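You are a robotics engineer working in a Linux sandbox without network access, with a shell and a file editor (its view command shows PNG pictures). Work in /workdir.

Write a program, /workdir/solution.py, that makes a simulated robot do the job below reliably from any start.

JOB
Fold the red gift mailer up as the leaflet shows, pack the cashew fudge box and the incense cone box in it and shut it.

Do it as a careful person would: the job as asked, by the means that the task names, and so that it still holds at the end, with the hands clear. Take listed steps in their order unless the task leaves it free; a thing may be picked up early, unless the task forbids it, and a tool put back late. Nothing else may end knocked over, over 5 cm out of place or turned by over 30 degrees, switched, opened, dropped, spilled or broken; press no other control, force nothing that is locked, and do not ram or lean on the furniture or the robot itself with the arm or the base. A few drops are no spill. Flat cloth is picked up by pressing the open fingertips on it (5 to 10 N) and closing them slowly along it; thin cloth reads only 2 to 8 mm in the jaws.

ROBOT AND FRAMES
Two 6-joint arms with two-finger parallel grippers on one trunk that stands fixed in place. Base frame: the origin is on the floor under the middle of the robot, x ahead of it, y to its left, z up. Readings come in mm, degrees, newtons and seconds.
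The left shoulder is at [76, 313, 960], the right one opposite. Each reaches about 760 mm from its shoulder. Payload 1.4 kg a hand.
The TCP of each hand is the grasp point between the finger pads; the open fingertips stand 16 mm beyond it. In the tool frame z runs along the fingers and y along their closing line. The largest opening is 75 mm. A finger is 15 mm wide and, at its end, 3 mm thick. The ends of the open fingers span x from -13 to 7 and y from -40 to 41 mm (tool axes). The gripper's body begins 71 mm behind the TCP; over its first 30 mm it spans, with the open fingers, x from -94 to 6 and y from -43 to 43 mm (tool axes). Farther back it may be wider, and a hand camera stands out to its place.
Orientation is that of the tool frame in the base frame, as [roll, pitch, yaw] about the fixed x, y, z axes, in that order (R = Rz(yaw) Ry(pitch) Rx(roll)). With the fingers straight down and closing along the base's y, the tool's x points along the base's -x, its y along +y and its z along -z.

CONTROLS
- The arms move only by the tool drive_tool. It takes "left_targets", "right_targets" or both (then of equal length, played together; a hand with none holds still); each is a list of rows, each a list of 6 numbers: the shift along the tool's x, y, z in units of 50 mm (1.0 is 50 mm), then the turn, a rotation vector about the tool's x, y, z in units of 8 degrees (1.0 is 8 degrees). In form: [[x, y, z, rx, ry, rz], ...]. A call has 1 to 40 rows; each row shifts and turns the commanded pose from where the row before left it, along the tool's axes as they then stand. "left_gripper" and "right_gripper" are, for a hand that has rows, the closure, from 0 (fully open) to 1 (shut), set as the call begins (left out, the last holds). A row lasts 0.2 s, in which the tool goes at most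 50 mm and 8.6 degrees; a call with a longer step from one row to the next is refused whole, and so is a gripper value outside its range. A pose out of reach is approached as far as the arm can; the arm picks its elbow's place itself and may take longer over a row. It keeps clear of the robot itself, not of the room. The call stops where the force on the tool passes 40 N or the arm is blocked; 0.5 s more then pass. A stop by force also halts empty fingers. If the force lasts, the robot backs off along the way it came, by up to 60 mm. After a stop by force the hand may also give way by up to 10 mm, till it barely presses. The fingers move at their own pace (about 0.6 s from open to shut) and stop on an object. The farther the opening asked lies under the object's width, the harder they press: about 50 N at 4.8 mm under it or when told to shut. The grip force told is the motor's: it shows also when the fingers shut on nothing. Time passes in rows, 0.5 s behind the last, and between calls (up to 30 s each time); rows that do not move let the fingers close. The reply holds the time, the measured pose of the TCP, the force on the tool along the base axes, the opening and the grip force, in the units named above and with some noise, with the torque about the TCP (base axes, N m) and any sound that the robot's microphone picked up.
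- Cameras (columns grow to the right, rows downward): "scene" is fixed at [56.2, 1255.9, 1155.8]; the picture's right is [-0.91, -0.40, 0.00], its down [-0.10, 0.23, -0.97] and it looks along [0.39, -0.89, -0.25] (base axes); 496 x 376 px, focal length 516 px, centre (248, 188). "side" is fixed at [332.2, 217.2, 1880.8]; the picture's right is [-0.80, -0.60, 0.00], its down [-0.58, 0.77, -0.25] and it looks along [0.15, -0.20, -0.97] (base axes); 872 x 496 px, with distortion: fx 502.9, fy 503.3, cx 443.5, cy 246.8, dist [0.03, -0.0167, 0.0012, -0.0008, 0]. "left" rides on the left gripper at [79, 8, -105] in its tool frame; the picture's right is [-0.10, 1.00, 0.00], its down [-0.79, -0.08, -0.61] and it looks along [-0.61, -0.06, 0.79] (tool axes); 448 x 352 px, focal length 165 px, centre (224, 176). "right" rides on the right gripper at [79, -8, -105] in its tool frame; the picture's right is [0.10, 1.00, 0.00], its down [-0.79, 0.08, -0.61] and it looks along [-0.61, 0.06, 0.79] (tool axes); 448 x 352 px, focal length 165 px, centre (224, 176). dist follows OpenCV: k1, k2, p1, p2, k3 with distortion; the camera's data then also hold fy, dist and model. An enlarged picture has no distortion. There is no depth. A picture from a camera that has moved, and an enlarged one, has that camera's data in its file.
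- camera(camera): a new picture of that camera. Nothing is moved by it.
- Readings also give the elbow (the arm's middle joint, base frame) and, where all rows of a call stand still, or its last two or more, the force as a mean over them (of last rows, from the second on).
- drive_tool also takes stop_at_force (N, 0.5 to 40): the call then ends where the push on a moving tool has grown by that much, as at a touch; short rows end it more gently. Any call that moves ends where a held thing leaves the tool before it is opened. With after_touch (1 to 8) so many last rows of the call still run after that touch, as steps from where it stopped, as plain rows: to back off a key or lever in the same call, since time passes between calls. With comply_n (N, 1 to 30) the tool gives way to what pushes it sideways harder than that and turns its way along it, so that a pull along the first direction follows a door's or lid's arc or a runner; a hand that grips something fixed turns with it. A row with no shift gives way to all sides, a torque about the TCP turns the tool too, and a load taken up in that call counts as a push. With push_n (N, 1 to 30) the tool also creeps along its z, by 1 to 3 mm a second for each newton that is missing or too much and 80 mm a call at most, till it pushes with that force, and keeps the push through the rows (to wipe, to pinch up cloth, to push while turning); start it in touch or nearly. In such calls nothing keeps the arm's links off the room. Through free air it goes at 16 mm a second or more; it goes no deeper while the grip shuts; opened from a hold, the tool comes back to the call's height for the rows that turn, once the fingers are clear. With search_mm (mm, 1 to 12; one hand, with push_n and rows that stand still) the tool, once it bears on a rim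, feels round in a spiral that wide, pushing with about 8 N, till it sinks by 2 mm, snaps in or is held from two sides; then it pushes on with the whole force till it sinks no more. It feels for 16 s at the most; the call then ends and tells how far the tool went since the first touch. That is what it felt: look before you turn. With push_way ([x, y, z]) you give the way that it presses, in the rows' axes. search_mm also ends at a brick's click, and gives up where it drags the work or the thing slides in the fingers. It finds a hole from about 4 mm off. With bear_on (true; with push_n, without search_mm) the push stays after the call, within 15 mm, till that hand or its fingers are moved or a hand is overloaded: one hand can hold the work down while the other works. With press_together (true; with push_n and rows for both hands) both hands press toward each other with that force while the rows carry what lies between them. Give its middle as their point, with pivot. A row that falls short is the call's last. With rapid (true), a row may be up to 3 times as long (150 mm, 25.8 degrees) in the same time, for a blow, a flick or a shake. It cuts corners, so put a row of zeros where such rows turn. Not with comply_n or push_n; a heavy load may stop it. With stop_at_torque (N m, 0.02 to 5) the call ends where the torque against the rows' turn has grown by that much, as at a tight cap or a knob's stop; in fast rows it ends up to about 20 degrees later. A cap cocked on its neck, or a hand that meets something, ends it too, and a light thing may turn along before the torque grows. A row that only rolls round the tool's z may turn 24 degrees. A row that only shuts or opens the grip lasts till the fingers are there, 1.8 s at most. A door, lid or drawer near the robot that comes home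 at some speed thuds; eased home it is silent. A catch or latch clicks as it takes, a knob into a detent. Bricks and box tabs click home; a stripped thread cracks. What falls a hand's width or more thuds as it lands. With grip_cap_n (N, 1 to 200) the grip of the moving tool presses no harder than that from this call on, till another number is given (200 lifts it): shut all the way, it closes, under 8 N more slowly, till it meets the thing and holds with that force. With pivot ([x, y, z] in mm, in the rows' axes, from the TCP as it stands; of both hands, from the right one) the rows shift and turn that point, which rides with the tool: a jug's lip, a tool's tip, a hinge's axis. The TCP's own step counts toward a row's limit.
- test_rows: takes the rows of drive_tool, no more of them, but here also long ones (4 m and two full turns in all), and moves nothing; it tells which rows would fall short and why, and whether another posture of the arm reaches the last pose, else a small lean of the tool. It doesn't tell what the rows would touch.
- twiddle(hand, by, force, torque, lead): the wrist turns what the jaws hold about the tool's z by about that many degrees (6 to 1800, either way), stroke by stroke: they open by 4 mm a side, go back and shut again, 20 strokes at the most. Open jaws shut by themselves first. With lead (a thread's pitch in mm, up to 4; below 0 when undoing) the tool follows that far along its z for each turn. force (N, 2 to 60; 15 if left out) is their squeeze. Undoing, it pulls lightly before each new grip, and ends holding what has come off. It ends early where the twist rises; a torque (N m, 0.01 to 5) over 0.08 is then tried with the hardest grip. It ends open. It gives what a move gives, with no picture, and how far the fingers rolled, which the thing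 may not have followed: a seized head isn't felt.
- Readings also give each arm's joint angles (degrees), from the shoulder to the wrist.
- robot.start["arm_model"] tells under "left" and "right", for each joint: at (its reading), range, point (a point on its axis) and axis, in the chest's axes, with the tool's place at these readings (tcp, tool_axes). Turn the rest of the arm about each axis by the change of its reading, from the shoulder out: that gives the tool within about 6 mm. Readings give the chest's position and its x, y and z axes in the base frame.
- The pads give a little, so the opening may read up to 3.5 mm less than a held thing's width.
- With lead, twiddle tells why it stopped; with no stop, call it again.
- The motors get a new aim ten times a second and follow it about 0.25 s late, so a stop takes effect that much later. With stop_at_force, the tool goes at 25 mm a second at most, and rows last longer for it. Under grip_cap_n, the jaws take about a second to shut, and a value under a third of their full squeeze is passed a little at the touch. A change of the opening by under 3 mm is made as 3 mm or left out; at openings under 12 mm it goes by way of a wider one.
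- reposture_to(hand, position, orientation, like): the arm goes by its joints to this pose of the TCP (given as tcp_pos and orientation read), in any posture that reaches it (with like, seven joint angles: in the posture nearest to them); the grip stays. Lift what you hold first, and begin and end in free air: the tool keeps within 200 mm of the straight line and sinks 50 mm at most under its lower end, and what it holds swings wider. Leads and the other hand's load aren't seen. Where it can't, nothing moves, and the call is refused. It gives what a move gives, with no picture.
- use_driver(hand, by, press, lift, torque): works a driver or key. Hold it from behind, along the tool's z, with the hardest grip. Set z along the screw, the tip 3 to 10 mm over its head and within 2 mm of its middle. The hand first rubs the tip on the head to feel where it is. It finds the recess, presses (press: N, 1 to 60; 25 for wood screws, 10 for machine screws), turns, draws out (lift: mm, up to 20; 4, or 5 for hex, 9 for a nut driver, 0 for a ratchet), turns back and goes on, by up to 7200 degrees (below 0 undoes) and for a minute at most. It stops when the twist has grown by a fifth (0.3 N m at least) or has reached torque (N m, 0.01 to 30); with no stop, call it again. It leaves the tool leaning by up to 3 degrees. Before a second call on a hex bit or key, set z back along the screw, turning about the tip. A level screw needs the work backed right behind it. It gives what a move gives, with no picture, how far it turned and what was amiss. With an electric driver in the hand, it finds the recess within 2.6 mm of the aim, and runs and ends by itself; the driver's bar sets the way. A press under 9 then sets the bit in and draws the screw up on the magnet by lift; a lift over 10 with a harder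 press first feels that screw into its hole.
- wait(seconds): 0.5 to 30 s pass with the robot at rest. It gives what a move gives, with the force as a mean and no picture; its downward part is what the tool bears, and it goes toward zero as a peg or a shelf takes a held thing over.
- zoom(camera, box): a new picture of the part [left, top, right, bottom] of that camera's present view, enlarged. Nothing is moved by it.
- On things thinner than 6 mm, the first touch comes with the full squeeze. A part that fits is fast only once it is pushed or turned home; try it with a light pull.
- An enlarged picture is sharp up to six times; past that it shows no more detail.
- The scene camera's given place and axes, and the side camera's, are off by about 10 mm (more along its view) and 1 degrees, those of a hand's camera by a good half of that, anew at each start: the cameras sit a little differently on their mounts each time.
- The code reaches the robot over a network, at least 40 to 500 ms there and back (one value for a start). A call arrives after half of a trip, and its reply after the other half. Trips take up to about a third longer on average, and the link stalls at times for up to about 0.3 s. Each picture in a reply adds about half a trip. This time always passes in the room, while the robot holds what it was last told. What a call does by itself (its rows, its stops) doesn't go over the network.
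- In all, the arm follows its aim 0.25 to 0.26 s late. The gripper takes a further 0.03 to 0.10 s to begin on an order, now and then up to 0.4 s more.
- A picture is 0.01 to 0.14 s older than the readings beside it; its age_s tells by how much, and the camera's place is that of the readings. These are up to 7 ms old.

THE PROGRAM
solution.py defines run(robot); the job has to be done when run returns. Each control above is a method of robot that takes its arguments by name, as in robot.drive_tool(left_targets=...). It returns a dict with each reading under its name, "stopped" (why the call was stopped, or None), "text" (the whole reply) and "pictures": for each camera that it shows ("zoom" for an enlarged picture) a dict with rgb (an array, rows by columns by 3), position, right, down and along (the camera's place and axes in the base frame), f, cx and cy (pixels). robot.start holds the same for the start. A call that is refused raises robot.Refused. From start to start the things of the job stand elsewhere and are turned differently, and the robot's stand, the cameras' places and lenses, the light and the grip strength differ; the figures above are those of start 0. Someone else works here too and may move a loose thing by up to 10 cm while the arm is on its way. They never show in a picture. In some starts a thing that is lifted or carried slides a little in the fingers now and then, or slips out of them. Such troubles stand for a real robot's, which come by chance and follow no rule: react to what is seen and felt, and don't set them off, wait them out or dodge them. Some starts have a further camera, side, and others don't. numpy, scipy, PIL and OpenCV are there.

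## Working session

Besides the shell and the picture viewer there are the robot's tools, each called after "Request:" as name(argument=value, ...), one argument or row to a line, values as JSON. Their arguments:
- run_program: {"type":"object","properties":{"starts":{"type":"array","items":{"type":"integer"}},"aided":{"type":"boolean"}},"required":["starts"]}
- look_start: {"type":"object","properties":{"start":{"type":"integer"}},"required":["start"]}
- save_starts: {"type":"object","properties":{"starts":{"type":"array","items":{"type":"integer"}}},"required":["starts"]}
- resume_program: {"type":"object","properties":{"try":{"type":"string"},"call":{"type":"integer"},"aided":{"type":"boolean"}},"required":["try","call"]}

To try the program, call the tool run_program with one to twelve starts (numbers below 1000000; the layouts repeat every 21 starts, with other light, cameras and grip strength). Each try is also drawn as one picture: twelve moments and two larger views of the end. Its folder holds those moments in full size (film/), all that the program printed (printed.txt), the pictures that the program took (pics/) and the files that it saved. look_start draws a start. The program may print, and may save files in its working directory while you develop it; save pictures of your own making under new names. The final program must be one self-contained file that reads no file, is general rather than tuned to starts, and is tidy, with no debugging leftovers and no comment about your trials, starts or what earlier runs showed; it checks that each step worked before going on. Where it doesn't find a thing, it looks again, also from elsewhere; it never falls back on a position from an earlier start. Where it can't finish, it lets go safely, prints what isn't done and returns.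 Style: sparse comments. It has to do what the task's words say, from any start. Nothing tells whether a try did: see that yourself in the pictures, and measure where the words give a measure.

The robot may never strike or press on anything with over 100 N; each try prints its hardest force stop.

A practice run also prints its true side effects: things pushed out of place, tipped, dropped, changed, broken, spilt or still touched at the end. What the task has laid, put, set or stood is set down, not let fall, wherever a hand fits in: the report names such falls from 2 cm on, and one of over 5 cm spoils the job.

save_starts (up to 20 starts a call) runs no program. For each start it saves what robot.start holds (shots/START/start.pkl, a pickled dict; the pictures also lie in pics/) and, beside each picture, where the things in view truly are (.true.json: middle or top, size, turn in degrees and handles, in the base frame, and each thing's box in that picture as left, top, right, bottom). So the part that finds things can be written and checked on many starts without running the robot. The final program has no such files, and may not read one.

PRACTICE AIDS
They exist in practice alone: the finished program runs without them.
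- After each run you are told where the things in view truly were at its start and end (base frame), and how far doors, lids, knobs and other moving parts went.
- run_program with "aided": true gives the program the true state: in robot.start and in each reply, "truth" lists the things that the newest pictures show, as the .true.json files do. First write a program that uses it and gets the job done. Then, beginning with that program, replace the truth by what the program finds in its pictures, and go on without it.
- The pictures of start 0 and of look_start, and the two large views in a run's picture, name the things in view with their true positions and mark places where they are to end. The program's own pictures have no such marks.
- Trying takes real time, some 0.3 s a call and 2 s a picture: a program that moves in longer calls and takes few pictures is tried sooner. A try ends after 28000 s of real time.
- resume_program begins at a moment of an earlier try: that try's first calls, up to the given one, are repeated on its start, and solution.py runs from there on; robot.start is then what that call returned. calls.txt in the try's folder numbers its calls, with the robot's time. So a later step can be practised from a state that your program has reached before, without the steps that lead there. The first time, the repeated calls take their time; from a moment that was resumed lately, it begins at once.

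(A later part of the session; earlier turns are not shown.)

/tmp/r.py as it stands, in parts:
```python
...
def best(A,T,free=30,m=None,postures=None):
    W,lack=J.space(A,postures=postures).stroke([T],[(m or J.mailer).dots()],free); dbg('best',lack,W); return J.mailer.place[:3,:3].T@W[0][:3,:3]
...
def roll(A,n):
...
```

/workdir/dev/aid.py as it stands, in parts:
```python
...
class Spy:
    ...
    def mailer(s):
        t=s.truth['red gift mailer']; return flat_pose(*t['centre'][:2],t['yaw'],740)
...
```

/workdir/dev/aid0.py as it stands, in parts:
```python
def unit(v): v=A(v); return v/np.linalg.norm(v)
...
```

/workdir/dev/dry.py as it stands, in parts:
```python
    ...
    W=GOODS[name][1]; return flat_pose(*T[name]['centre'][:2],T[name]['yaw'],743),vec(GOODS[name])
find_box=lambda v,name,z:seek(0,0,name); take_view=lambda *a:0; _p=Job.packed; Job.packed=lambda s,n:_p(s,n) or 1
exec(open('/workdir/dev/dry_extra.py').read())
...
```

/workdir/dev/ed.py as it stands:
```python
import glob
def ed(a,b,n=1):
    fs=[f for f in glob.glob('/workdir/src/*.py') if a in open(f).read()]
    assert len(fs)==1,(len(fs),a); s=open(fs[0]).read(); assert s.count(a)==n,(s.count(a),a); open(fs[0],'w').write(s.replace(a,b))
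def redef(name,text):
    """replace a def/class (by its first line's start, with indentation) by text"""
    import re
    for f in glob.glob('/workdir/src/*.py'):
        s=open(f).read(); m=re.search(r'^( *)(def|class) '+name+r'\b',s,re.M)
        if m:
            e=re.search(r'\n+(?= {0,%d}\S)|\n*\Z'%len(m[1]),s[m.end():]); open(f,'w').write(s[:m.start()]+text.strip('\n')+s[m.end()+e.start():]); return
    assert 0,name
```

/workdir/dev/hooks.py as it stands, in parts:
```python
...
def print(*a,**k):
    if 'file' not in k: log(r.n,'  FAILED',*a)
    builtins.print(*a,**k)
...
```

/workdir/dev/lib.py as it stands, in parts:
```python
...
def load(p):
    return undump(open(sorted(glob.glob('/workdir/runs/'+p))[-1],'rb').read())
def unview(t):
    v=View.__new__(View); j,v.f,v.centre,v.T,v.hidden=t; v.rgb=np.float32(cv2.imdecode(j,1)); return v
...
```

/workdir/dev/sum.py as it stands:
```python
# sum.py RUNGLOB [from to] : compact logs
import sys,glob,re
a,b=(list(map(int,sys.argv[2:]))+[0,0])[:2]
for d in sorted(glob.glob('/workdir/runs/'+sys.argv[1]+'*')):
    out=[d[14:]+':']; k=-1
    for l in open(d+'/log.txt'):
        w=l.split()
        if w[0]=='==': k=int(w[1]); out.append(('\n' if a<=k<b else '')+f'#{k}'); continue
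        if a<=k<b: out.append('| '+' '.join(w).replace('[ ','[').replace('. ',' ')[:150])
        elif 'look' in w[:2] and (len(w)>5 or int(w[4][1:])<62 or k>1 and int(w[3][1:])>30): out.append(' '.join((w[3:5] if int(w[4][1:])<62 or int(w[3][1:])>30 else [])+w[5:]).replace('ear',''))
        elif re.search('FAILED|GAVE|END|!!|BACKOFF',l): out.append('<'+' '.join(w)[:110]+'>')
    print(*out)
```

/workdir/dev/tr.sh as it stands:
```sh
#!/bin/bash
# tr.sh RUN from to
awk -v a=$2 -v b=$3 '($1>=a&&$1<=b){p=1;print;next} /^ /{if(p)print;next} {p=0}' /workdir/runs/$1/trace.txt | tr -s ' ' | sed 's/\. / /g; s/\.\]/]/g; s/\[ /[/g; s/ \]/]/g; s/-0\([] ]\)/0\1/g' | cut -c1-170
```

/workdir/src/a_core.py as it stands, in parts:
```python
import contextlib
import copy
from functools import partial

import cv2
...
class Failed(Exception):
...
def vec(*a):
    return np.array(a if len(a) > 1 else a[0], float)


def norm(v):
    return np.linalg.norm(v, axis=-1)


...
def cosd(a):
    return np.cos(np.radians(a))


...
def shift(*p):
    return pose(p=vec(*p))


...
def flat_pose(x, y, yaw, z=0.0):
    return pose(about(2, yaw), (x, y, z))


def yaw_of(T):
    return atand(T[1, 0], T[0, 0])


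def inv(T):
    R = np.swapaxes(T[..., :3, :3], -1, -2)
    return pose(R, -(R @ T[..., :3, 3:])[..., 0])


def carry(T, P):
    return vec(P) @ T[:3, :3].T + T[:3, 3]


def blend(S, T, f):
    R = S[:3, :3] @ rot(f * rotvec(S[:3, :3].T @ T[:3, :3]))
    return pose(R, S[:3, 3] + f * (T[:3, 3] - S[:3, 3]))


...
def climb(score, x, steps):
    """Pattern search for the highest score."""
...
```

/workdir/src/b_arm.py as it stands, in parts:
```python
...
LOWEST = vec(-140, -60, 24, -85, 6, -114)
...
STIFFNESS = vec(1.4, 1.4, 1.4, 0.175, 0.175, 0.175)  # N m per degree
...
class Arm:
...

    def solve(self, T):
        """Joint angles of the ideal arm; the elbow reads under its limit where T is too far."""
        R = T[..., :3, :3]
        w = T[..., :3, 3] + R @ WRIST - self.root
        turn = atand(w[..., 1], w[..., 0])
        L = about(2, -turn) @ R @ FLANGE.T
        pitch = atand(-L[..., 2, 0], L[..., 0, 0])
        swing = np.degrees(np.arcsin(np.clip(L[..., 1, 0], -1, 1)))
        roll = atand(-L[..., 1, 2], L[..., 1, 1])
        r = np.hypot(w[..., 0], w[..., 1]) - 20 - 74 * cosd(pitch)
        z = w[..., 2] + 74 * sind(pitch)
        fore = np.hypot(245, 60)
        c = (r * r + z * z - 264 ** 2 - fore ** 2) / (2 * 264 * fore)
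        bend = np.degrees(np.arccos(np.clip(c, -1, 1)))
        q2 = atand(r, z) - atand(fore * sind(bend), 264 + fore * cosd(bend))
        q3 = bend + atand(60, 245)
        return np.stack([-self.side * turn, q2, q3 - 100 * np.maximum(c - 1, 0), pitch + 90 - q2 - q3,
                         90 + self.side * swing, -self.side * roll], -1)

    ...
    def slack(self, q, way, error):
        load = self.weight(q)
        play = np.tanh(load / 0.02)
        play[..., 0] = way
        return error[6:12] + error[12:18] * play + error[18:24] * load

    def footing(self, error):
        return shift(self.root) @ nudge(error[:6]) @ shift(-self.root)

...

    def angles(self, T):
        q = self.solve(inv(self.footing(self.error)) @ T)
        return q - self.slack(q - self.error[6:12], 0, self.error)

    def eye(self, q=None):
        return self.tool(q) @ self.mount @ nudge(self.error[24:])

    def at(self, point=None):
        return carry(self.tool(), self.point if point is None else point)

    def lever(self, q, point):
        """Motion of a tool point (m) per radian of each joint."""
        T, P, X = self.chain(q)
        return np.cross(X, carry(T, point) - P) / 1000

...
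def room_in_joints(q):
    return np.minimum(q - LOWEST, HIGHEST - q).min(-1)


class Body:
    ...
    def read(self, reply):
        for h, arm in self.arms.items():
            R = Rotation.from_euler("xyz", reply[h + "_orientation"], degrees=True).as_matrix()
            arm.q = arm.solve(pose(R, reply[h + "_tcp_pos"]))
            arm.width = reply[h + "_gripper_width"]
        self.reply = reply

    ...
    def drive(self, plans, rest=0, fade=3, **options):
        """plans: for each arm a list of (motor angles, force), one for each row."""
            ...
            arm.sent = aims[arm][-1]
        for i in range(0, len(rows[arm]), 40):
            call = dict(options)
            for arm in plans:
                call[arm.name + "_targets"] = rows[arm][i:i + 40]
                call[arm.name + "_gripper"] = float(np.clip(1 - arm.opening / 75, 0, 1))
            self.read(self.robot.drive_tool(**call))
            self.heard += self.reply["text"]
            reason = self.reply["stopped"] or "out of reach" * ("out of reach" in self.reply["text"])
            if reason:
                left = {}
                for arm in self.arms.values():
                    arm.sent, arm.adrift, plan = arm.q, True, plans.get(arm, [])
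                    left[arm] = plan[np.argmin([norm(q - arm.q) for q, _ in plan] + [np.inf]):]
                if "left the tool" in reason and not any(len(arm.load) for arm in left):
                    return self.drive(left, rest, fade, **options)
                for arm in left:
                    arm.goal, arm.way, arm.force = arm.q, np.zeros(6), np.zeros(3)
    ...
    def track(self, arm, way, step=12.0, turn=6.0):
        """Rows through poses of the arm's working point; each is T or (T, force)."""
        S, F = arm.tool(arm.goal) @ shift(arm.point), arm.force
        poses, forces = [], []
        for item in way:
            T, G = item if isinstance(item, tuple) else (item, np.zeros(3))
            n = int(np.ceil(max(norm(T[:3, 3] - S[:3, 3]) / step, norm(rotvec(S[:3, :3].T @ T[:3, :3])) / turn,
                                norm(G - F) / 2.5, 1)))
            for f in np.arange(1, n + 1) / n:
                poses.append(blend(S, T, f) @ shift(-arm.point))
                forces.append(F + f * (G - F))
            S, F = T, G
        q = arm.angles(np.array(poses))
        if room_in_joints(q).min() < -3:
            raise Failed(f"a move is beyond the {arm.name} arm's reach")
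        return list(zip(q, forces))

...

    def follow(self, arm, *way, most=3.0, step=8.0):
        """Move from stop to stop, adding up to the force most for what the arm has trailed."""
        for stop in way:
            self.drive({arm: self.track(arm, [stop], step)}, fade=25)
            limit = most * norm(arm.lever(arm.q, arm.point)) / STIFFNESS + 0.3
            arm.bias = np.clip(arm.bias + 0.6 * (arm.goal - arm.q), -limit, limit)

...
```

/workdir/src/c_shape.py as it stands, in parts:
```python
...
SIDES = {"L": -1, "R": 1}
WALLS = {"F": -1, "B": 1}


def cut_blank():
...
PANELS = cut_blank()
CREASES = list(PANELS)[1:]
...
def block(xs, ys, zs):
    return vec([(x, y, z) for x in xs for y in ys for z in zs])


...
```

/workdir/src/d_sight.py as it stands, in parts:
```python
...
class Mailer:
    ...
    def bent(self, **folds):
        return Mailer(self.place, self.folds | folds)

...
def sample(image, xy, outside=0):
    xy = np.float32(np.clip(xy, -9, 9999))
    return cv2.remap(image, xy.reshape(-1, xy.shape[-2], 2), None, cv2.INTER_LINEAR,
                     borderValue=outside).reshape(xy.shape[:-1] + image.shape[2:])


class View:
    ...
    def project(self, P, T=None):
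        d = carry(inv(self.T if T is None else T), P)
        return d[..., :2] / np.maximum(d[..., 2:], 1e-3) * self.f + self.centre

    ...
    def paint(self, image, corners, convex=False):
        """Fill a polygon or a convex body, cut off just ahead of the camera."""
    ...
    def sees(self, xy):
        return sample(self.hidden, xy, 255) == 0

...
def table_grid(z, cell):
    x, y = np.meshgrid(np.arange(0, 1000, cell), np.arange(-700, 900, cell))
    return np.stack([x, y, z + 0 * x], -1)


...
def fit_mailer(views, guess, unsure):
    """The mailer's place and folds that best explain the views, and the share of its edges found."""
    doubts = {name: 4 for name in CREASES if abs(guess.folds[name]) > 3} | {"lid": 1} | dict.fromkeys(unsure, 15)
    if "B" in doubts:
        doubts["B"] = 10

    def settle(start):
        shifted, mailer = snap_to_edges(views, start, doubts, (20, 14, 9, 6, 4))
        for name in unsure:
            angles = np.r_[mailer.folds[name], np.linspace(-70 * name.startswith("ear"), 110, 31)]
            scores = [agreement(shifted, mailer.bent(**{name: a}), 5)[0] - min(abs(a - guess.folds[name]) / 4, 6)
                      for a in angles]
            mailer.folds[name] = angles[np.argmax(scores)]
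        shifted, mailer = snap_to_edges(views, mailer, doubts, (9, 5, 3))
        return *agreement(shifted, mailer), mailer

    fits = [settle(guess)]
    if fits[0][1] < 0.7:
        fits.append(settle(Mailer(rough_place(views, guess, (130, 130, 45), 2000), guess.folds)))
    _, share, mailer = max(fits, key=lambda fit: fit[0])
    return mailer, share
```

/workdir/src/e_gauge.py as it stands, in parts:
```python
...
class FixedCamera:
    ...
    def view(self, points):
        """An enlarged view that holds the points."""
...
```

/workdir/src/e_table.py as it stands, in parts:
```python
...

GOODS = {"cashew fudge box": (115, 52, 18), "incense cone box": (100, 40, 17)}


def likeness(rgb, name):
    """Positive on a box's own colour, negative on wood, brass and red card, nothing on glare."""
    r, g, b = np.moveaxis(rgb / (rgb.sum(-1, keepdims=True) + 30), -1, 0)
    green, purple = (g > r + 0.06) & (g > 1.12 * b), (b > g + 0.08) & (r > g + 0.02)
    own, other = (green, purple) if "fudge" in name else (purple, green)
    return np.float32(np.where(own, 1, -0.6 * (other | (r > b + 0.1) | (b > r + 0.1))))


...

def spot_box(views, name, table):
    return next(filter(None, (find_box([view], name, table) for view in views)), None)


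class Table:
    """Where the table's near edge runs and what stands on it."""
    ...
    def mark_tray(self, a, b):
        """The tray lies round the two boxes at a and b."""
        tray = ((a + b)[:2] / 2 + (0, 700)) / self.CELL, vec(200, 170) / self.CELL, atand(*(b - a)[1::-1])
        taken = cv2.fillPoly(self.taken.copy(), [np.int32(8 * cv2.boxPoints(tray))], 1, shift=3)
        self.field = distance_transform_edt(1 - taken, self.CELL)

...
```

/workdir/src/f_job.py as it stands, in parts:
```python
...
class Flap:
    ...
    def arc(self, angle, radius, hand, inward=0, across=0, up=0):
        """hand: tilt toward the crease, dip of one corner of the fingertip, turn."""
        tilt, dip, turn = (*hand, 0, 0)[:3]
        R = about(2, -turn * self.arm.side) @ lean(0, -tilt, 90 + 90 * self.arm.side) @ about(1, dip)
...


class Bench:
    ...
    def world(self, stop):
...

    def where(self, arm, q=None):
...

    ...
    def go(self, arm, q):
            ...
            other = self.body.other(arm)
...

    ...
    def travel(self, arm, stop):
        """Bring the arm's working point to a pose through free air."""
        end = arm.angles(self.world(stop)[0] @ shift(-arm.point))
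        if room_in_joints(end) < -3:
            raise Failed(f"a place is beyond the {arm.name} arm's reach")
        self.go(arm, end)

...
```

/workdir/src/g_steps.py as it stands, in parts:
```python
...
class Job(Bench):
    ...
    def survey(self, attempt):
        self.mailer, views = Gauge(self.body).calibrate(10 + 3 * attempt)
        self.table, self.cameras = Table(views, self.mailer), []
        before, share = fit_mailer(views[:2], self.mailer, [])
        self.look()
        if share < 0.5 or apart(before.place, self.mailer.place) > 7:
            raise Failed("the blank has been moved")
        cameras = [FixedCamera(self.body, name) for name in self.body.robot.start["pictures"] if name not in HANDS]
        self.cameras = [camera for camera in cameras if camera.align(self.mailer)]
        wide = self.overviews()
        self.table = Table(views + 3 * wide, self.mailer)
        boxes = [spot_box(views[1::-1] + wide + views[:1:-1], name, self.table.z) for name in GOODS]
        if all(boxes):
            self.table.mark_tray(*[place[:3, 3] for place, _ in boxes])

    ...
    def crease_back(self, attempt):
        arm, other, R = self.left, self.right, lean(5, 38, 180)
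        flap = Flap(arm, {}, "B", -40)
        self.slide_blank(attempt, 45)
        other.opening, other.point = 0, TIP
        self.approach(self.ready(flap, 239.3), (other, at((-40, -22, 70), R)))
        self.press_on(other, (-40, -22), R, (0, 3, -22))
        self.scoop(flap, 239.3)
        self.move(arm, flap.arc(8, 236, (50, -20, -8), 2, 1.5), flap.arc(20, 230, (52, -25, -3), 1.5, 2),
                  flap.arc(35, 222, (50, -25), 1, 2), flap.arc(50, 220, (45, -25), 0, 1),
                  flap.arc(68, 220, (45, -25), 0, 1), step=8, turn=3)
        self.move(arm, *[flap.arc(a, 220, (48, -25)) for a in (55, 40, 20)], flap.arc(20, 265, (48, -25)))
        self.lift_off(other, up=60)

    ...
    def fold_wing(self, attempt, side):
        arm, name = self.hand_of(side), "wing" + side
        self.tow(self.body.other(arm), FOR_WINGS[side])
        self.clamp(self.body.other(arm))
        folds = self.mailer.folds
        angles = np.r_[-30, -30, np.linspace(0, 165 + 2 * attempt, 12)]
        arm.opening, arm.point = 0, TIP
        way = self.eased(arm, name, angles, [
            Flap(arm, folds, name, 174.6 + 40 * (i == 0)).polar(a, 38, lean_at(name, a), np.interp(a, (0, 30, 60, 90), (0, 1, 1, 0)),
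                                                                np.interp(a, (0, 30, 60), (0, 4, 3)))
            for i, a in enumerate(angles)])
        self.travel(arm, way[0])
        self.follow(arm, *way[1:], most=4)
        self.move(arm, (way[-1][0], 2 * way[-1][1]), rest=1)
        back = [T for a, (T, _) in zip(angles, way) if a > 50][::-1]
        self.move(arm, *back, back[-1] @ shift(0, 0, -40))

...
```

View /tmp/m.png

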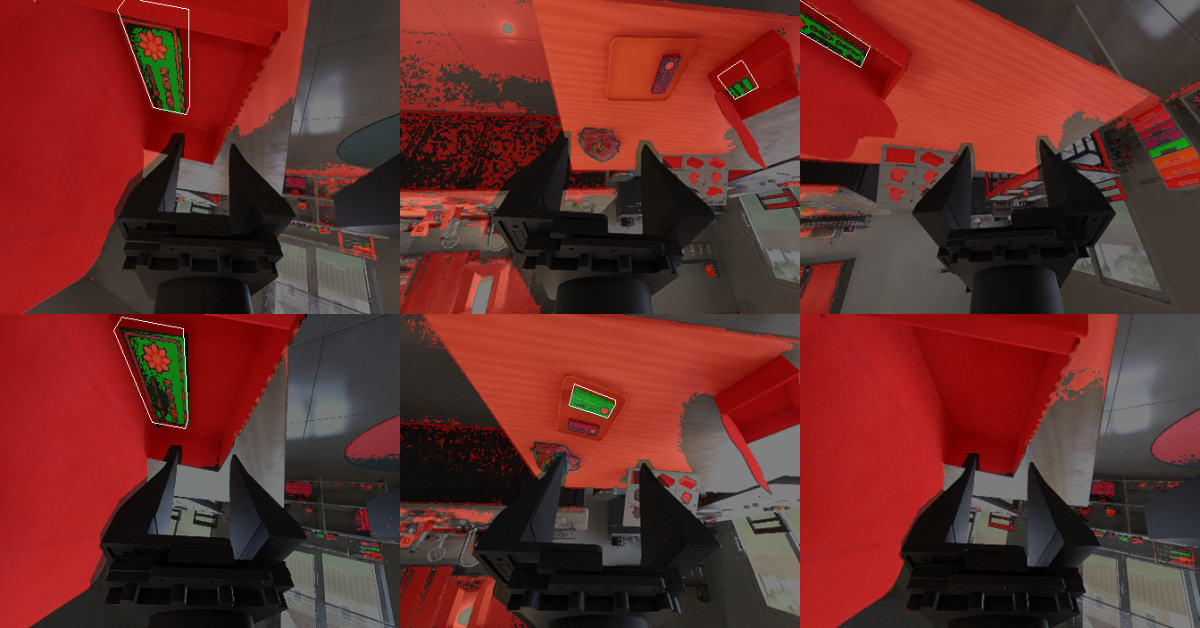

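```bash
cd /workdir && dev/tr.sh 081_start5 538 560 | cut -d' ' -f1,4-; echo; dev/tr.sh 081_start5 578 600| cut -d' ' -f1,4-;  echo; dev/tr.sh 081_start7 491 510| cut -d' ' -f1,4-; echo;  dev/tr.sh 081_start5 501 520| cut -d' ' -f1,4-
```

```text
539 l [-55 -62 40] [-56 -65 37] [0 0 -15] [0 0 -14] 2.6 60.0
540 r [125 84 153] [126 85 154] [0 0 0] [0 -1 0] 0.0 46.1
541 r [125 82 113] [126 82 113] [0 0 0] [1 -1 0] 0.0 46.3
542 r [130 63 114] [130 65 113] [0 0 0] [1 -1 1] 0.0 45.7
543 r [129 53 115] [127 45 119] [-1 -1.8 0.1] [-1 -1 -1] 0.0 46.4
544 r [125 44 116] [121 41 119] [-2.9 -3 0.2] [-2 -2 -1] 0.0 45.6
545 r [119 36 116] [116 43 121] [-3.2 -1.8 0.1] [-3 -2 -2] 0.0 46.1
546 r [111 30 116] [110 43 122] [-3.1 -0.6 0] [-3 -2 -2] 0.0 46.2
547 r [102 26 117] [106 41 122] [-3 -0.3 0] [-4 -3 -3] 0.0 46.2
548 r [92 25 117] [100 42 121] [-3 0 0] [-7 -3 -5] 0.0 46.3
549 r [82 26 117] [94 44 120] [-2.9 0.8 0] [-9 -2 -6] 0.0 46.1
550 r [73 30 116] [87 46 121] [-2.6 1.5 -0.1] [-10 0 -7] 0.0 46.0
551 r [65 36 116] [79 52 120] [-2.1 2.1 -0.1] [-12 2 -9] 0.0 46.4
552 r [59 44 116] [73 60 119] [-1.5 2.6 -0.1] [-14 5 -9] 0.0 45.9
553 r [55 53 115] [67 68 110] [-0.8 2.9 -0.2] [-10 2 -4] 0.0 45.4
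554 r [55 53 115] [68 70 111] [-1.6 5.8 -0.3] [-9 3 -3] 0.0 45.7
555 r [132 30 150] [135 27 143] [0 0 0] [0 0 1] 0.0 46.0
560 r [142 41 143] [144 39 138] [0 0 0] [0 0 0] 0.0 45.7

579 l [-55 -62 40] [-55 -64 39] [0 0 0] [0 0 1] 39.6 0.1
580 l [-55 -62 40] [-55 -63 39] [0 0 0] [0 0 1] 2.6 59.8
581 l [-55 -62 40] [-55 -65 37] [0 0 -15] [0 -1 -13] 2.6 59.8
582 r [125 76 155] [126 75 154] [0 0 0] [1 -1 1] 0.0 43.6
583 r [125 76 115] [126 75 114] [0 0 0] [0 0 0] 0.0 43.2
584 r [130 57 114] [133 58 106] [0 0 0] [0 0 1] 0.0 43.1
585 r [129 47 114] [123 36 120] [-1 -1.8 0] [-1 0 -1] 0.0 43.4
586 r [125 38 114] [118 27 119] [-2.9 -2.9 0] [-2 0 -1] 0.0 43.6
587 r [119 30 114] [115 31 119] [-3.2 -1.7 0] [-1 -1 -1] 0.0 43.5
588 r [111 24 114] [109 35 117] [-3.1 -0.6 0] [-2 -1 -2] 0.0 43.5
589 r [101 20 114] [105 28 114] [-3 -0.3 0] [-3 -1 -1] 0.0 43.7
590 r [91 19 114] [91 14 111] [-3 0.1 0] [-2 0 0] 0.0 43.6
591 r [81 21 114] [80 21 114] [-2.9 0.8 0] [-2 1 0] 0.0 43.1
592 r [72 25 114] [73 28 116] [-2.6 1.6 0] [-3 2 -1] 0.0 43.4
593 r [64 31 114] [66 33 116] [-2.1 2.2 0] [-3 2 -1] 0.0 43.4
594 r [59 39 114] [65 41 111] [-1.4 2.6 0] [-5 4 -2] 0.0 43.2
595 r [55 48 114] [61 48 107] [-0.7 2.9 0] [-5 5 -1] 0.0 43.4
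596 r [55 48 114] [56 60 129] [-1.3 5.8 0.1] [-7 8 -4] 0.0 43.2
597 r [131 24 148] [132 26 147] [0 0 0] [0 -1 0] 0.0 43.1

492 r [45 -62 40] [47 -64 38] [0 0 -15] [0 0 -15] 2.6 53.2
493 l [-125 83 154] [-124 82 154] [0 0 0] [0 0 1] 0.0 38.6
494 l [-125 82 114] [-124 83 112] [0 0 0] [-1 0 1] 0.0 37.9
495 l [-130 63 115] [-131 66 114] [0 0 0] [0 -1 1] 0.0 38.0
496 l [-129 53 115] [-127 55 115] [1 -1.8 0.1] [0 -2 1] 0.0 38.6
497 l [-125 44 115] [-120 40 123] [2.9 -3 0.1] [2 -3 0] 0.0 38.8
498 l [-119 36 115] [-116 40 118] [3.2 -1.8 0.1] [2 -3 -1] 0.0 38.7
499 l [-111 30 116] [-111 42 118] [3.1 -0.6 0] [2 -3 -1] 0.0 39.1
500 l [-102 26 116] [-107 43 117] [3 -0.3 0] [3 -4 -2] 0.0 38.3
501 l [-92 25 116] [-106 43 117] [3 0 0] [6 -3 -4] 0.0 38.0
502 l [-82 26 116] [-102 46 116] [2.9 0.8 0] [10 -2 -5] 0.0 38.5
503 l [-73 30 116] [-93 51 116] [2.6 1.5 0] [11 -1 -5] 0.0 38.6
504 l [-65 36 115] [-87 55 116] [2.1 2.1 -0.1] [12 -1 -3] 0.0 38.5
505 l [-59 44 115] [-82 60 114] [1.5 2.6 -0.1] [11 -1 0] 0.0 38.5
506 l [-55 53 115] [-77 68 114] [0.8 2.9 -0.1] [10 -1 -1] 0.0 38.3
507 l [-55 53 115] [-76 70 114] [1.6 5.8 -0.2] [10 0 -2] 0.0 38.5
508 l [-130 30 150] [-128 33 151] [0 0 0] [0 0 0] 0.0 39.3

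502 r [42 -64 40] [47 -66 36] [0 0 -15] [-1 0 -16] 2.6 59.7
503 l [-125 82 154] [-127 83 152] [0 0 0] [0 0 1] 0.0 41.2
504 l [-125 80 114] [-126 83 113] [0 0 0] [0 0 1] 0.0 41.2
505 l [-130 61 115] [-130 66 114] [0 0 0] [0 -1 0] 0.0 41.1
506 l [-129 51 115] [-129 51 115] [1 -1.8 0.1] [1 -2 0] 0.0 40.9
507 l [-125 42 115] [-121 37 122] [2.9 -3 0.1] [3 -3 -2] 0.0 41.2
508 l [-119 34 116] [-117 32 118] [3.2 -1.8 0.1] [3 -2 -1] 0.0 41.5
509 l [-111 28 116] [-113 33 115] [3.1 -0.6 0] [3 -1 -1] 0.0 41.5
510 l [-102 25 116] [-104 27 114] [3 -0.3 0] [4 -1 -1] 0.0 41.0
511 l [-92 23 116] [-91 19 114] [3 0 0] [3 0 0] 0.0 41.0
512 l [-82 25 116] [-80 23 117] [2.9 0.8 0] [3 2 -2] 0.0 41.5
513 l [-73 28 116] [-71 28 117] [2.6 1.5 -0.1] [2 2 -1] 0.0 41.4
514 l [-65 34 116] [-66 34 116] [2.1 2.1 -0.1] [3 3 -2] 0.0 41.6
515 l [-59 42 115] [-62 42 113] [1.5 2.6 -0.1] [2 4 0] 0.0 42.3
516 l [-55 51 115] [-59 54 114] [0.8 2.9 -0.1] [1 3 0] 0.0 41.3
517 l [-55 51 115] [-56 62 122] [1.6 5.8 -0.2] [1 3 0] 0.0 41.7
518 l [-130 28 151] [-130 30 150] [0 0 0] [0 0 0] 0.0 41.5
```

```bash
cd /workdir && python3 dev/sum.py 081_start4 1 5 | head -5 | cut -c1-700; dev/tr.sh 081_start4 110 114; cat dev/t_fit.py dev/dry_extra.py; for s in 3 4 5 7; do grep '^==' runs/081_start$s/log.txt | awk '{printf "%s:%s/%s ", $2, $(NF-2), $NF}'; echo; done
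```

```text
081_start4: #0 
#1 | 58 look 415,284,-39 d1 q95 | 66 look 463,220,-5 d13 q94 | 71 look 462,219,-6 d1 q93 | 78 look 445,188,-6 d16 q92 
#2 | 84 look 445,190,-6 d3 q89 | 87 read 3/62.7 [-5 -1.2] | 88 read 10/61.1 [-5.2 -1 ] | 90 read 24/54.2 [-1.6 2.8] | 95 read 41/48.7 [3.7 4.7] | 101 look 445,189,-6 d1 q93 F=17 
#3 | 107 look 443,192,-6 d3 q92 | 110 read -0/236.8 [-5 -1.2] | 111 read 3/235.7 [-4.9 2.5] | 113 read 4/215.6 [-0.6 2.8] | 114 FAILED crease the back wall: a move is beyond the left arm's reach | 114 BACKOFF | 128 look 441,188,-7 d6 q83 B=20 
#4 | 134 look 440,191,-7 d4 q75 | 138 read 104/58.5 [-0.2 2.5] | 139 read 119/56.3 [0 2.7] | 140 read 132/56.2 [-0.5 3.1] | 144 read 145/55.0 [-6 17.8] | 145 read 149/54.9 [-6 24.8] | 146 read 156/53.7 [-3 29.8] | 147 read 163/54.3 [0.6 32.3] | 154 look 441,184,-6 d7 q88 B=95 earBL=-38 earBR=-38 #5 F=92 FL=-29 FR=-29 #6 F=90 B=83 BR=83 #7 F=90 B=83 FR=83 #8 F=89 B=86 BL=84 #9 F=89 B=86 FL=88 #10 F=90 B=85 outerR=42 #11 <!! 331 ['heard: click, click']> F=90 B=88 outerR=90 topR=80 innerR=99 VIS FR:78/90 BR:78/90 #12 VIS FR:79/90 BR:79/90 innerR:109/99 VIS FR:78/90 BR:80/90 innerR:110/99 F=91 B=88 outerL=40 VIS FR:80/90 BR:80/90 innerR:108/99 #13 <!! 378 ['heard: click, click']> F=91 B=91 outer
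110 3 scoop l [-40 300 0] [-41 298 0] [0 -5 -2] [0 -5 -1] 75.0 0.2
111 3 scoop l [-40 298 14] [-42 297 15] [0 -5 0.7] [0 -5 2] 75.0 0.2
112 3 scoop l [-40 298 14] [-42 298 15] [0 -5 0.7] [0 -5 4] 75.0 0.2
113 3 scoop l [-40 298 14] [-44 277 16] [0 -5 0.7] [0 -1 3] 75.0 0.1
114 3 crease_back l [-40 144 205] [-41 141 205] [0 -0.9 0.4] [-1 0 2] 75.0 0.0
# t_fit.py GLOB [mode] : fit_mailer on saved looks. modes: side (no side camera), hands, move, fail
import sys,os
os.environ['OMP_NUM_THREADS']=os.environ['OPENBLAS_NUM_THREADS']='1'
exec(open('/workdir/dev/lib.py').read()); cv2.setNumThreads(1); mode=' '.join(sys.argv[2:])
def case(f):
    d=load(f); V=[unview(t) for t in d['views']]
    for v,F in zip(V,d['force']+[14,14]): v.doubt=1.2+F/5
    return d,V
def one(f):
    d,V=case(f); g=d['guess']; t=d['true']; un=list(d['args'][0]); rng=np.random.default_rng(int(f[-8:-4]))
    if t is None: return None,0,0,1,0
    if 'side' in mode: V=V[:3]
    if 'hands' in mode: V=V[:2]
    if 'move' in mode: g.place=g.place@flat_pose(*unit(rng.normal(size=2))*rng.uniform(20,100),rng.uniform(-25,25))
    if 'fail' in mode:
        if not un: return None,0,0,1,0
        for k in un: g.folds[k]+=45*(-1 if g.folds[k]>60 else 1)
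    t0=time.process_time(); m,q=fit_mailer(V,g,un); dt=time.process_time()-t0; D=inv(t.place)@m.place
    bad=[f'{k}={m.folds[k]:.0f}/{t.folds[k]:.0f}' for k in CREASES if k in d['seen'] and abs(m.folds[k]-t.folds[k])>(3 if k in'FB' else 6)]
    return (f"{f[:3]}{f[9:-13]}/{f[-7:-4]} s{d['step']} q{q:.2f} {D[:2,3].round()} {yaw_of(D):.1f} "+' '.join(bad) if bad or apart(t.place,m.place)>7 or q<.6 else None),dt,apart(t.place,m.place),q,1
if __name__=='__main__':
    from multiprocessing import Pool
    fs=[f[14:] for f in sorted(glob.glob('/workdir/runs/'+sys.argv[1]+'/fit_*.bin'))]; O=[o for o in Pool(2).map(one,fs,1) if o[-1]]
    for o in O:
        if o[0]: print(o[0])
    A=vec([o[1:] for o in O]); print(len(O),'time %.2f'%A[:,0].mean(),'off',np.quantile(A[:,1],(.5,.9)),'q',np.quantile(100*A[:,2],(.02,.1,.5)))
0:0s/0.0 1:113s/135.6 2:188s/181.1 3:262s/231.0 4:318s/271.2 5:390s/323.2 6:459s/379.4 7:558s/424.7 8:644s/456.9 9:744s/505.5 10:810s/530.4 11:895s/576.0 12:1082s/645.2 13:1168s/689.3 14:1297s/728.2 
0:0s/0.0 1:113s/143.2 2:188s/190.5 3:261s/242.4 4:328s/295.4 5:406s/354.6 6:473s/410.3 7:573s/458.9 8:658s/490.6 9:746s/539.8 10:805s/565.4 11:891s/612.1 12:1067s/675.5 13:1147s/720.6 14:1242s/755.6 
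0:0s/0.0 1:120s/146.1 2:269s/250.4 3:339s/307.6 4:401s/353.7 5:486s/412.2 6:564s/476.8 7:686s/532.3 8:767s/564.3 9:873s/620.4 10:945s/650.3 11:1045s/704.7 12:1274s/789.8 13:1387s/841.4 14:1537s/888.7 15:1686s/992.0 16:1761s/1048.1 17:1913s/1101.9 18:2255s/1243.9 19:2348s/1293.7 
0:0s/0.0 1:119s/146.3 2:207s/203.5 3:285s/260.9 4:350s/307.4 5:433s/367.3 6:507s/428.4 7:638s/484.6 8:724s/516.3 9:836s/582.3 10:904s/610.2 11:1008s/664.1 12:1210s/737.4 13:1308s/787.9 14:1449s/834.5 15:1629s/961.4 16:1710s/1024.1 17:2034s/1154.7 18:2384s/1299.9 19:2474s/1348.2 
```

```bash
cd /workdir && cp -r src old/src_081 && cat > /tmp/e.py <<'E'
exec(open('/workdir/dev/ed.py').read())
ed("import copy\n","import copy\nimport re\n")
ed('''    def solve(self, T):
        """Joint angles of the ideal arm; the elbow reads under its limit where T is too far."""''','''    def solve(self, T, least=0):
        """Joint angles of the ideal arm; the elbow reads under its least bend where T is too far."""''')
ed("np.arccos(np.clip(c, -1, 1)))\n        q2","np.arccos(np.clip(c, -1, cosd(least))))\n        q2")
ed("q3 - 100 * np.maximum(c - 1, 0), pitch + 90 - q2 - q3,\n                         90 +","q3 - 40 * np.maximum(c - cosd(least), 0),\n                         pitch + 90 - q2 - q3, 90 +")
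redef('angles','''
    def angles(self, T):
        q = self.solve(inv(self.footing(self.error)) @ T, 10)
        return q - self.slack(q - self.error[6:12], 0, self.error)

    def reach(self, T):
        """Motor angles that put the working point at the poses T, or a few millimetres short of them."""
        q = self.angles(T @ shift(-self.point))
        if room_in_joints(q).min() < -4:
            raise Failed(f"a place is beyond the {self.name} arm's reach")
        q[..., 2] = np.maximum(q[..., 2], LOWEST[2])
        return q
''')
ed("poses.append(blend(S, T, f) @ shift(-arm.point))","poses.append(blend(S, T, f))")
ed('''        q = arm.angles(np.array(poses))
        if room_in_joints(q).min() < -3:
            raise Failed(f"a move is beyond the {arm.name} arm's reach")
        return list(zip(q, forces))''','''        return list(zip(arm.reach(vec(poses)), forces))''')
ed('''        end = arm.angles(self.world(stop)[0] @ shift(-arm.point))
        if room_in_joints(end) < -3:
            raise Failed(f"a place is beyond the {arm.name} arm's reach")
        self.go(arm, end)''','''        self.go(arm, arm.reach(self.world(stop)[0]))''')
ed('''            reason = self.reply["stopped"] or "out of reach" * ("out of reach" in self.reply["text"])
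''','''            short = vec(re.findall(r"short by ([\\d.]+) mm and ([\\d.]+) deg", self.reply["text"]))
            for arm in plans:
                arm.adrift |= short.size > 0
            reason = self.reply["stopped"] or "falls short" * bool((short > 4.5).any())
''')
redef('follow','''
    def follow(self, arm, *way, most=3.0, step=8.0, insist=0):
        """Move from stop to stop, adding up to the force most for what the arm has trailed.

        With insist, push harder by up to so many newtons at a stop, till the tool has come near it."""
        for stop in way:
            T, force = stop
            for extra in np.arange(0, insist + 1, 1.5):
                self.drive({arm: self.track(arm, [(T, force + extra * unit(force))], step)}, fade=25)
                if (T[:3, 3] - arm.at()) @ unit(force) < 6:
                    break
            limit = most * norm(arm.lever(arm.q, arm.point)) / STIFFNESS + 0.3
            arm.bias = np.clip(arm.bias + 0.6 * (arm.goal - arm.q), -limit, limit)
''') if 0 else None
ed('''    def follow(self, arm, *way, most=3.0, step=8.0):
        """Move from stop to stop, adding up to the force most for what the arm has trailed."""
        for stop in way:
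            self.drive({arm: self.track(arm, [stop], step)}, fade=25)
''','''    def follow(self, arm, *way, most=3.0, step=8.0, insist=0):
        """Move from stop to stop, adding up to the force most for what the arm has trailed.

        With insist, push harder by up to so many newtons till the tool has come near the stop."""
        for T, force in way:
            for extra in np.arange(0, insist + 1, 1.5):
                self.drive({arm: self.track(arm, [(T, force + extra * unit(force))], step)}, fade=25)
                if (T[:3, 3] - arm.at()) @ unit(force) < 5.5:
                    break
''')
ed("self.follow(arm, *way[1:], most=4)","self.follow(arm, *way[1:], most=4, insist=6)")
ed("flap.arc(20, 265, (48, -25)))","flap.arc(20, 260, (38, -25)))")
# locked folds
ed('''    doubts = {name: 4 for name in CREASES if abs(guess.folds[name]) > 3} | {"lid": 1} | dict.fromkeys(unsure, 15)
    if "B" in doubts:
        doubts["B"] = 10
''','''    fixed = {name + side: angle for side in SIDES for name, angle in LOCKED.items()
             if guess.folds["outer" + side] > 80 and "outer" + side not in unsure}
    guess = guess.bent(**fixed)
    doubts = {name: 10 if name == "B" and not fixed else 4 for name in CREASES
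              if abs(guess.folds[name]) > 3 and name not in fixed}
    doubts = {"lid": 1} | doubts | dict.fromkeys(unsure, 15)
''')
ed('''angles = np.r_[mailer.folds[name], np.linspace(-70 * name.startswith("ear"), 110, 31)]
''','''most = 91 if name == "lid" else 110
            angles = np.r_[min(mailer.folds[name], most), np.linspace(-70 * name.startswith("ear"), most, 31)]
''')
ed('''WALLS = {"F": -1, "B": 1}
''','''WALLS = {"F": -1, "B": 1}
LOCKED = {"outer": 90, "top": 81, "inner": 99, "earF": 90, "earB": 90}
''')
redef('likeness','''
def likeness(view, name):
    """Positive on a box's own colour and its print, negative on wood, brass and red card, nothing on glare."""
    r, g, b = np.moveaxis(view.rgb / (view.rgb.sum(-1, keepdims=True) + 30), -1, 0)
    green, purple = (g > r + 0.02) & (g > 1.08 * b + 0.02), (b > g + 0.08) & (r > g + 0.02)
    own, other = (green, purple) if "fudge" in name else (purple, green)
    own = cv2.morphologyEx(np.uint8(own & (view.hidden == 0)), cv2.MORPH_CLOSE, np.ones((3, 3), np.uint8))
    for outline in cv2.findContours(own, cv2.RETR_EXTERNAL, cv2.CHAIN_APPROX_SIMPLE)[0]:
        cv2.fillConvexPoly(own, cv2.convexHull(outline), 1)
    return np.float32(np.where(own, 1, -0.6 * (other | (r > b + 0.1) | (b > r + 0.1))) * (view.hidden == 0))
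''')
redef('box_fit','''
def box_fit(view, evidence, corners):
    """How much more the inside of a box's outline looks like it than the outside."""
    hull = cv2.convexHull(np.float32(view.project(corners)))[:, 0]
    side = np.roll(hull, -1, 0) - hull
    length = norm(side)
    s = np.linspace(0, length.sum(), 48, endpoint=False)
    k = np.searchsorted(length.cumsum(), s, "right")
    x = hull[k] + unit(side[k]) * (s - length.cumsum()[k] + length[k])[:, None]
    across = unit(side[k])[:, None, ::-1] * (1, -1) * (vec(1, 2, 4, 7) * max(length.sum() / 330, 0.4))[:, None]
    step = sample(evidence, x[:, None] - across) - sample(evidence, x[:, None] + across)
    return step.mean(1)[view.sees(x)].sum() / (view.sees(x).sum() + 8) / 1.6
''')
redef('find_box','''
def find_box(view, name, table):
    """The place of a box's underside, or None."""
    evidence, size = likeness(view, name), GOODS[name]
    grid = table_grid(table + 18, 4)[:, 40:190]
    plan = np.maximum(sample(evidence, view.project(grid)), -0.3)
    rough = (-np.inf,)
    for yaw in range(0, 180, 12):
        shape = np.zeros((33, 33), np.float32)
        cv2.fillPoly(shape, [np.int32(8 * cv2.boxPoints(((16, 16), size[:2] / 4, yaw)))], 1, shift=3)
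        score = cv2.filter2D(plan, -1, shape / shape.sum())
        rough = max(rough, (score.max(), *grid.reshape(-1, 3)[score.argmax(), :2], yaw))
    x, score = climb(lambda x: box_fit(view, evidence, carry(flat_pose(*x, table + 3), CORNERS * size)),
                     vec(rough[1:]), (6, 3, 1.5, 0.7))
    return flat_pose(*x, table + 3) if score > 0.33 else None
''')
redef('spot_box','''
def spot_box(views, name, table):
    places = (find_box(view, name, table) for view in views)
    return next((place for place in places if place is not None), None)
''')
ed('''GOODS = {"cashew fudge box": (115, 52, 18), "incense cone box": (100, 40, 17)}''','''GOODS = {"cashew fudge box": vec(115, 52, 18), "incense cone box": vec(100, 40, 17)}
CORNERS = block((-.5, .5), (-.5, .5), (0, 1))''')
ed('''        if all(boxes):
            self.table.mark_tray(*[place[:3, 3] for place, _ in boxes])''','''        if all(place is not None for place in boxes):
            self.table.mark_tray(*[place[:3, 3] for place in boxes])''')
E
python3 /tmp/e.py && cat > /tmp/v.py <<'E'
exec(open('/workdir/dev/lib.py').read())
_bf=box_fit; best=[0]
def box_fit(*a):
    s=_bf(*a); best[0]=max(best[0],s); return s
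for run in sorted(glob.glob('/workdir/runs/08[1-9]*')):
  J=load(run[14:]+'/ck_1_*'); out=[]
  for p in sorted(glob.glob(run+'/box_*')):
    d=load(p[14:]); v=unview(d['views'][0]); t=d['true']; best[0]=0
    T=find_box(v,d['name'],J.table.z)
    if T is None: out.append(f'{p[-9:-4]}:-{best[0]:.2f}'); continue
    D=inv(flat_pose(*(t['centre'][:2]+J.off),t['yaw']))@T
    out.append(f"{p[-9:-4]}:{best[0]:.2f}({D[0,3]:.0f},{D[1,3]:.0f},{(yaw_of(D)+90)%180-90:.0f})")
  print(run[14:],*out)
E
python3 /tmp/v.py; python3 dev/t_fit.py '081*' | tail -32
```

```text
081_start3 054_c:0.70(1,5,-1) 054_i:0.66(1,7,1) 405_c:0.71(1,6,0) 407_c:0.73(2,3,-0) 430_c:-0.04 432_c:0.67(1,6,0) 433_c:0.70(1,7,-0) 435_c:0.76(2,2,0)
081_start4 053_c:0.69(11,-7,1) 053_i:0.52(8,2,-1) 397_c:0.61(9,-1,-0) 399_c:0.76(9,1,0) 423_c:0.43(17,-7,1) 425_c:-0.11 428_c:0.39(-3,-2,7) 430_c:-0.24 433_c:0.39(-3,-1,6) 435_c:-0.15 438_c:0.39(-2,-2,7) 447_c:-0.33 449_c:-0.11 452_c:0.39(-2,-0,4) 454_c:-0.24 457_c:0.40(-2,0,3) 459_c:-0.20 462_c:0.38(-1,1,-1)
081_start5 052_c:0.72(2,2,1) 052_i:0.64(-1,3,2) 426_c:0.73(6,2,-1) 428_c:0.82(-1,1,0) 463_c:0.49(-11,4,-2) 465_i:0.63(7,3,-0) 467_i:0.80(-2,1,0) 488_i:0.66(-0,8,1)
081_start7 053_c:0.67(-2,-2,2) 053_i:0.48(-6,-2,3) 396_c:0.54(-4,-0,-5) 398_c:0.75(-1,2,-0) 449_c:0.66(2,2,-1) 451_i:0.40(-6,-2,-1) 453_i:0.73(-1,1,1) 478_i:0.40(-14,-4,1)
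0813/341 s11 q0.79 [-1. -2.] 0.7 earFR=80/90 earBR=82/90 innerR=106/99
0813/392 s13 q0.83 [-1.  0.] 0.1 earFL=81/90 earBL=78/90 topL=86/80
0813/399 s14 q0.77 [ 2. -3.] 0.7 B=94/89
0814/302 s10 q0.85 [-2.  7.] 0.0 
0814/339 s11 q0.87 [-2.  4.] -0.3 earFR=78/90 earBR=78/90
0814/355 s12 q0.83 [-1.  0.] -0.2 F=86/90
0814/385 s13 q0.89 [-1.  2.] -0.0 earFL=82/90 earBL=81/90 topL=89/81
0814/392 s14 q0.81 [-1. -1.] 0.1 B=93/89
0815/131 s3 q0.97 [-6.  1.] 0.6 
0815/364 s11 q0.77 [-1. -5.] 0.3 earFR=81/90 innerR=107/98
0815/414 s13 q0.71 [-2. -0.] 0.3 earFL=80/90 earBL=79/90 topL=94/80
0815/421 s14 q0.74 [ 3. -5.] -0.1 B=93/89
0815/440 s14 q0.80 [ 2. -5.] 0.3 B=92/89
0815/479 s15 q0.81 [ 3. -3.] 0.5 B=93/89
0815/494 s16 q0.84 [ 5. -4.] -0.0 B=93/89
0815/522 s16 q0.74 [-0. -0.] 0.1 B=93/89
0815/538 s17 q0.82 [ 0. -0.] 0.6 wingL=85/94
0815/573 s17 q0.84 [ 0. -1.] -0.1 wingL=86/94
0815/625 s18 q0.82 [1. 0.] 0.7 F=86/89
0815/655 s19 q0.90 [-2. -1.] -0.1 tuck=76/89
0817/334 s11 q0.75 [-0.  1.] -0.1 earBR=82/90
0817/350 s12 q0.79 [ 2. -2.] 0.1 earFL=81/88
0817/359 s12 q0.76 [-0.  0.] -0.0 earFL=82/88
0817/384 s13 q0.76 [-2.  1.] 0.1 earFL=81/90 earBL=79/90
0817/531 s16 q0.83 [ 1. -1.] -0.1 B=94/91
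0817/685 s19 q0.90 [1. 1.] -0.5 F=84/89
0817/689 s19 q0.88 [1. 1.] -0.5 F=84/89
0817/717 s19 q0.80 [0. 0.] -0.3 F=83/89 B=99/91 lid=87/79 tuck=89/99
166 time 0.49 off [2.6 5.1] q [69.3 75.3 83.6]
```

```bash
cd /workdir && cat > /tmp/e.py <<'E'
exec(open('/workdir/dev/ed.py').read())
ed('''def find_box(view, name, table):
    """The place of a box's underside, or None."""
    evidence, size = likeness(view, name), GOODS[name]
''','''def find_box(view, name, mailer):
    """The place of a box's underside, or None."""
    table, poses = mailer.place[2, 3], mailer.poses()
    for panel, (_, _, _, outline) in PANELS.items():
        corners = carry(poses[panel], outline)
        if corners[:, 2].max() > table + 30:
            view.paint(view.hidden, np.maximum(corners, (-np.inf, -np.inf, table + 23)))
    evidence, size = likeness(view, name), GOODS[name]
''')
redef('spot_box','''
def spot_box(views, name, mailer):
    places = (find_box(view, name, mailer) for view in views)
    return next((place for place in places if place is not None), None)
''')
ed("views[:1:-1], name, self.table.z)","views[:1:-1], name, self.mailer)")
ed('''    guess = guess.bent(**fixed)
''','''    if len(fixed) == 2 * len(LOCKED):
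        fixed |= dict.fromkeys(WALLS, 90)
    guess = guess.bent(**fixed)
''')
E
python3 /tmp/e.py && sed -i "s/T=find_box(v,d\['name'\],J.table.z)/fs=[f for f in sorted(glob.glob(run+'\/fit_*')) if f[-8:-4]<p[-10:-6]]; m=load(fs[-1][14:]); m=m['true'] or m['guess']; T=find_box(v,d['name'],m)/" /tmp/v.py && python3 /tmp/v.py;  python3 dev/t_fit.py '081*' | grep -E 's1[4-9]|time'
```

```text
081_start3 054_c:0.70(1,5,-1) 054_i:0.66(1,7,1) 405_c:0.71(1,6,0) 407_c:0.73(2,3,-0) 430_c:-0.04 432_c:0.67(1,6,0) 433_c:0.70(1,7,-0) 435_c:0.76(2,2,0)
081_start4 053_c:0.69(11,-7,1) 053_i:0.52(8,2,-1) 397_c:0.61(9,-1,-0) 399_c:0.76(9,1,0) 423_c:0.42(-0,-0,-3) 425_c:-0.33 428_c:0.36(-3,-1,11) 430_c:0.42(-3,-4,-4) 433_c:-0.30 435_c:-0.15 438_c:0.37(-3,-1,11) 447_c:0.43(-3,2,-1) 449_c:0.42(-2,-5,-3) 452_c:0.36(-1,3,4) 454_c:0.51(-5,-11,1) 457_c:0.36(-1,3,5) 459_c:-0.20 462_c:0.36(-1,3,4)
081_start5 052_c:0.72(2,2,1) 052_i:0.64(-1,3,2) 426_c:0.73(6,2,-1) 428_c:0.82(-1,1,0) 463_c:0.50(-11,4,-2) 465_i:0.63(7,3,-0) 467_i:0.80(-2,1,0) 488_i:0.65(-0,8,1)
081_start7 053_c:0.67(-2,-2,2) 053_i:0.48(-6,-2,3) 396_c:0.54(-4,-0,-5) 398_c:0.75(-1,2,-0) 449_c:0.68(2,2,-1) 451_i:0.40(-6,-2,-1) 453_i:0.73(-1,1,1) 478_i:0.40(-14,-4,1)
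0815/494 s16 q0.79 [ 5. -5.] -0.1 
0815/538 s17 q0.82 [ 0. -0.] 0.5 wingL=85/94
0815/601 s17 q0.82 [-1. -2.] 0.2 wingL=88/94
0815/655 s19 q0.91 [-2. -2.] -0.1 tuck=79/89
0817/717 s19 q0.83 [ 1. -1.] -0.2 tuck=83/99
166 time 0.43 off [2.7 5.1] q [69.  74.5 83.4]
```

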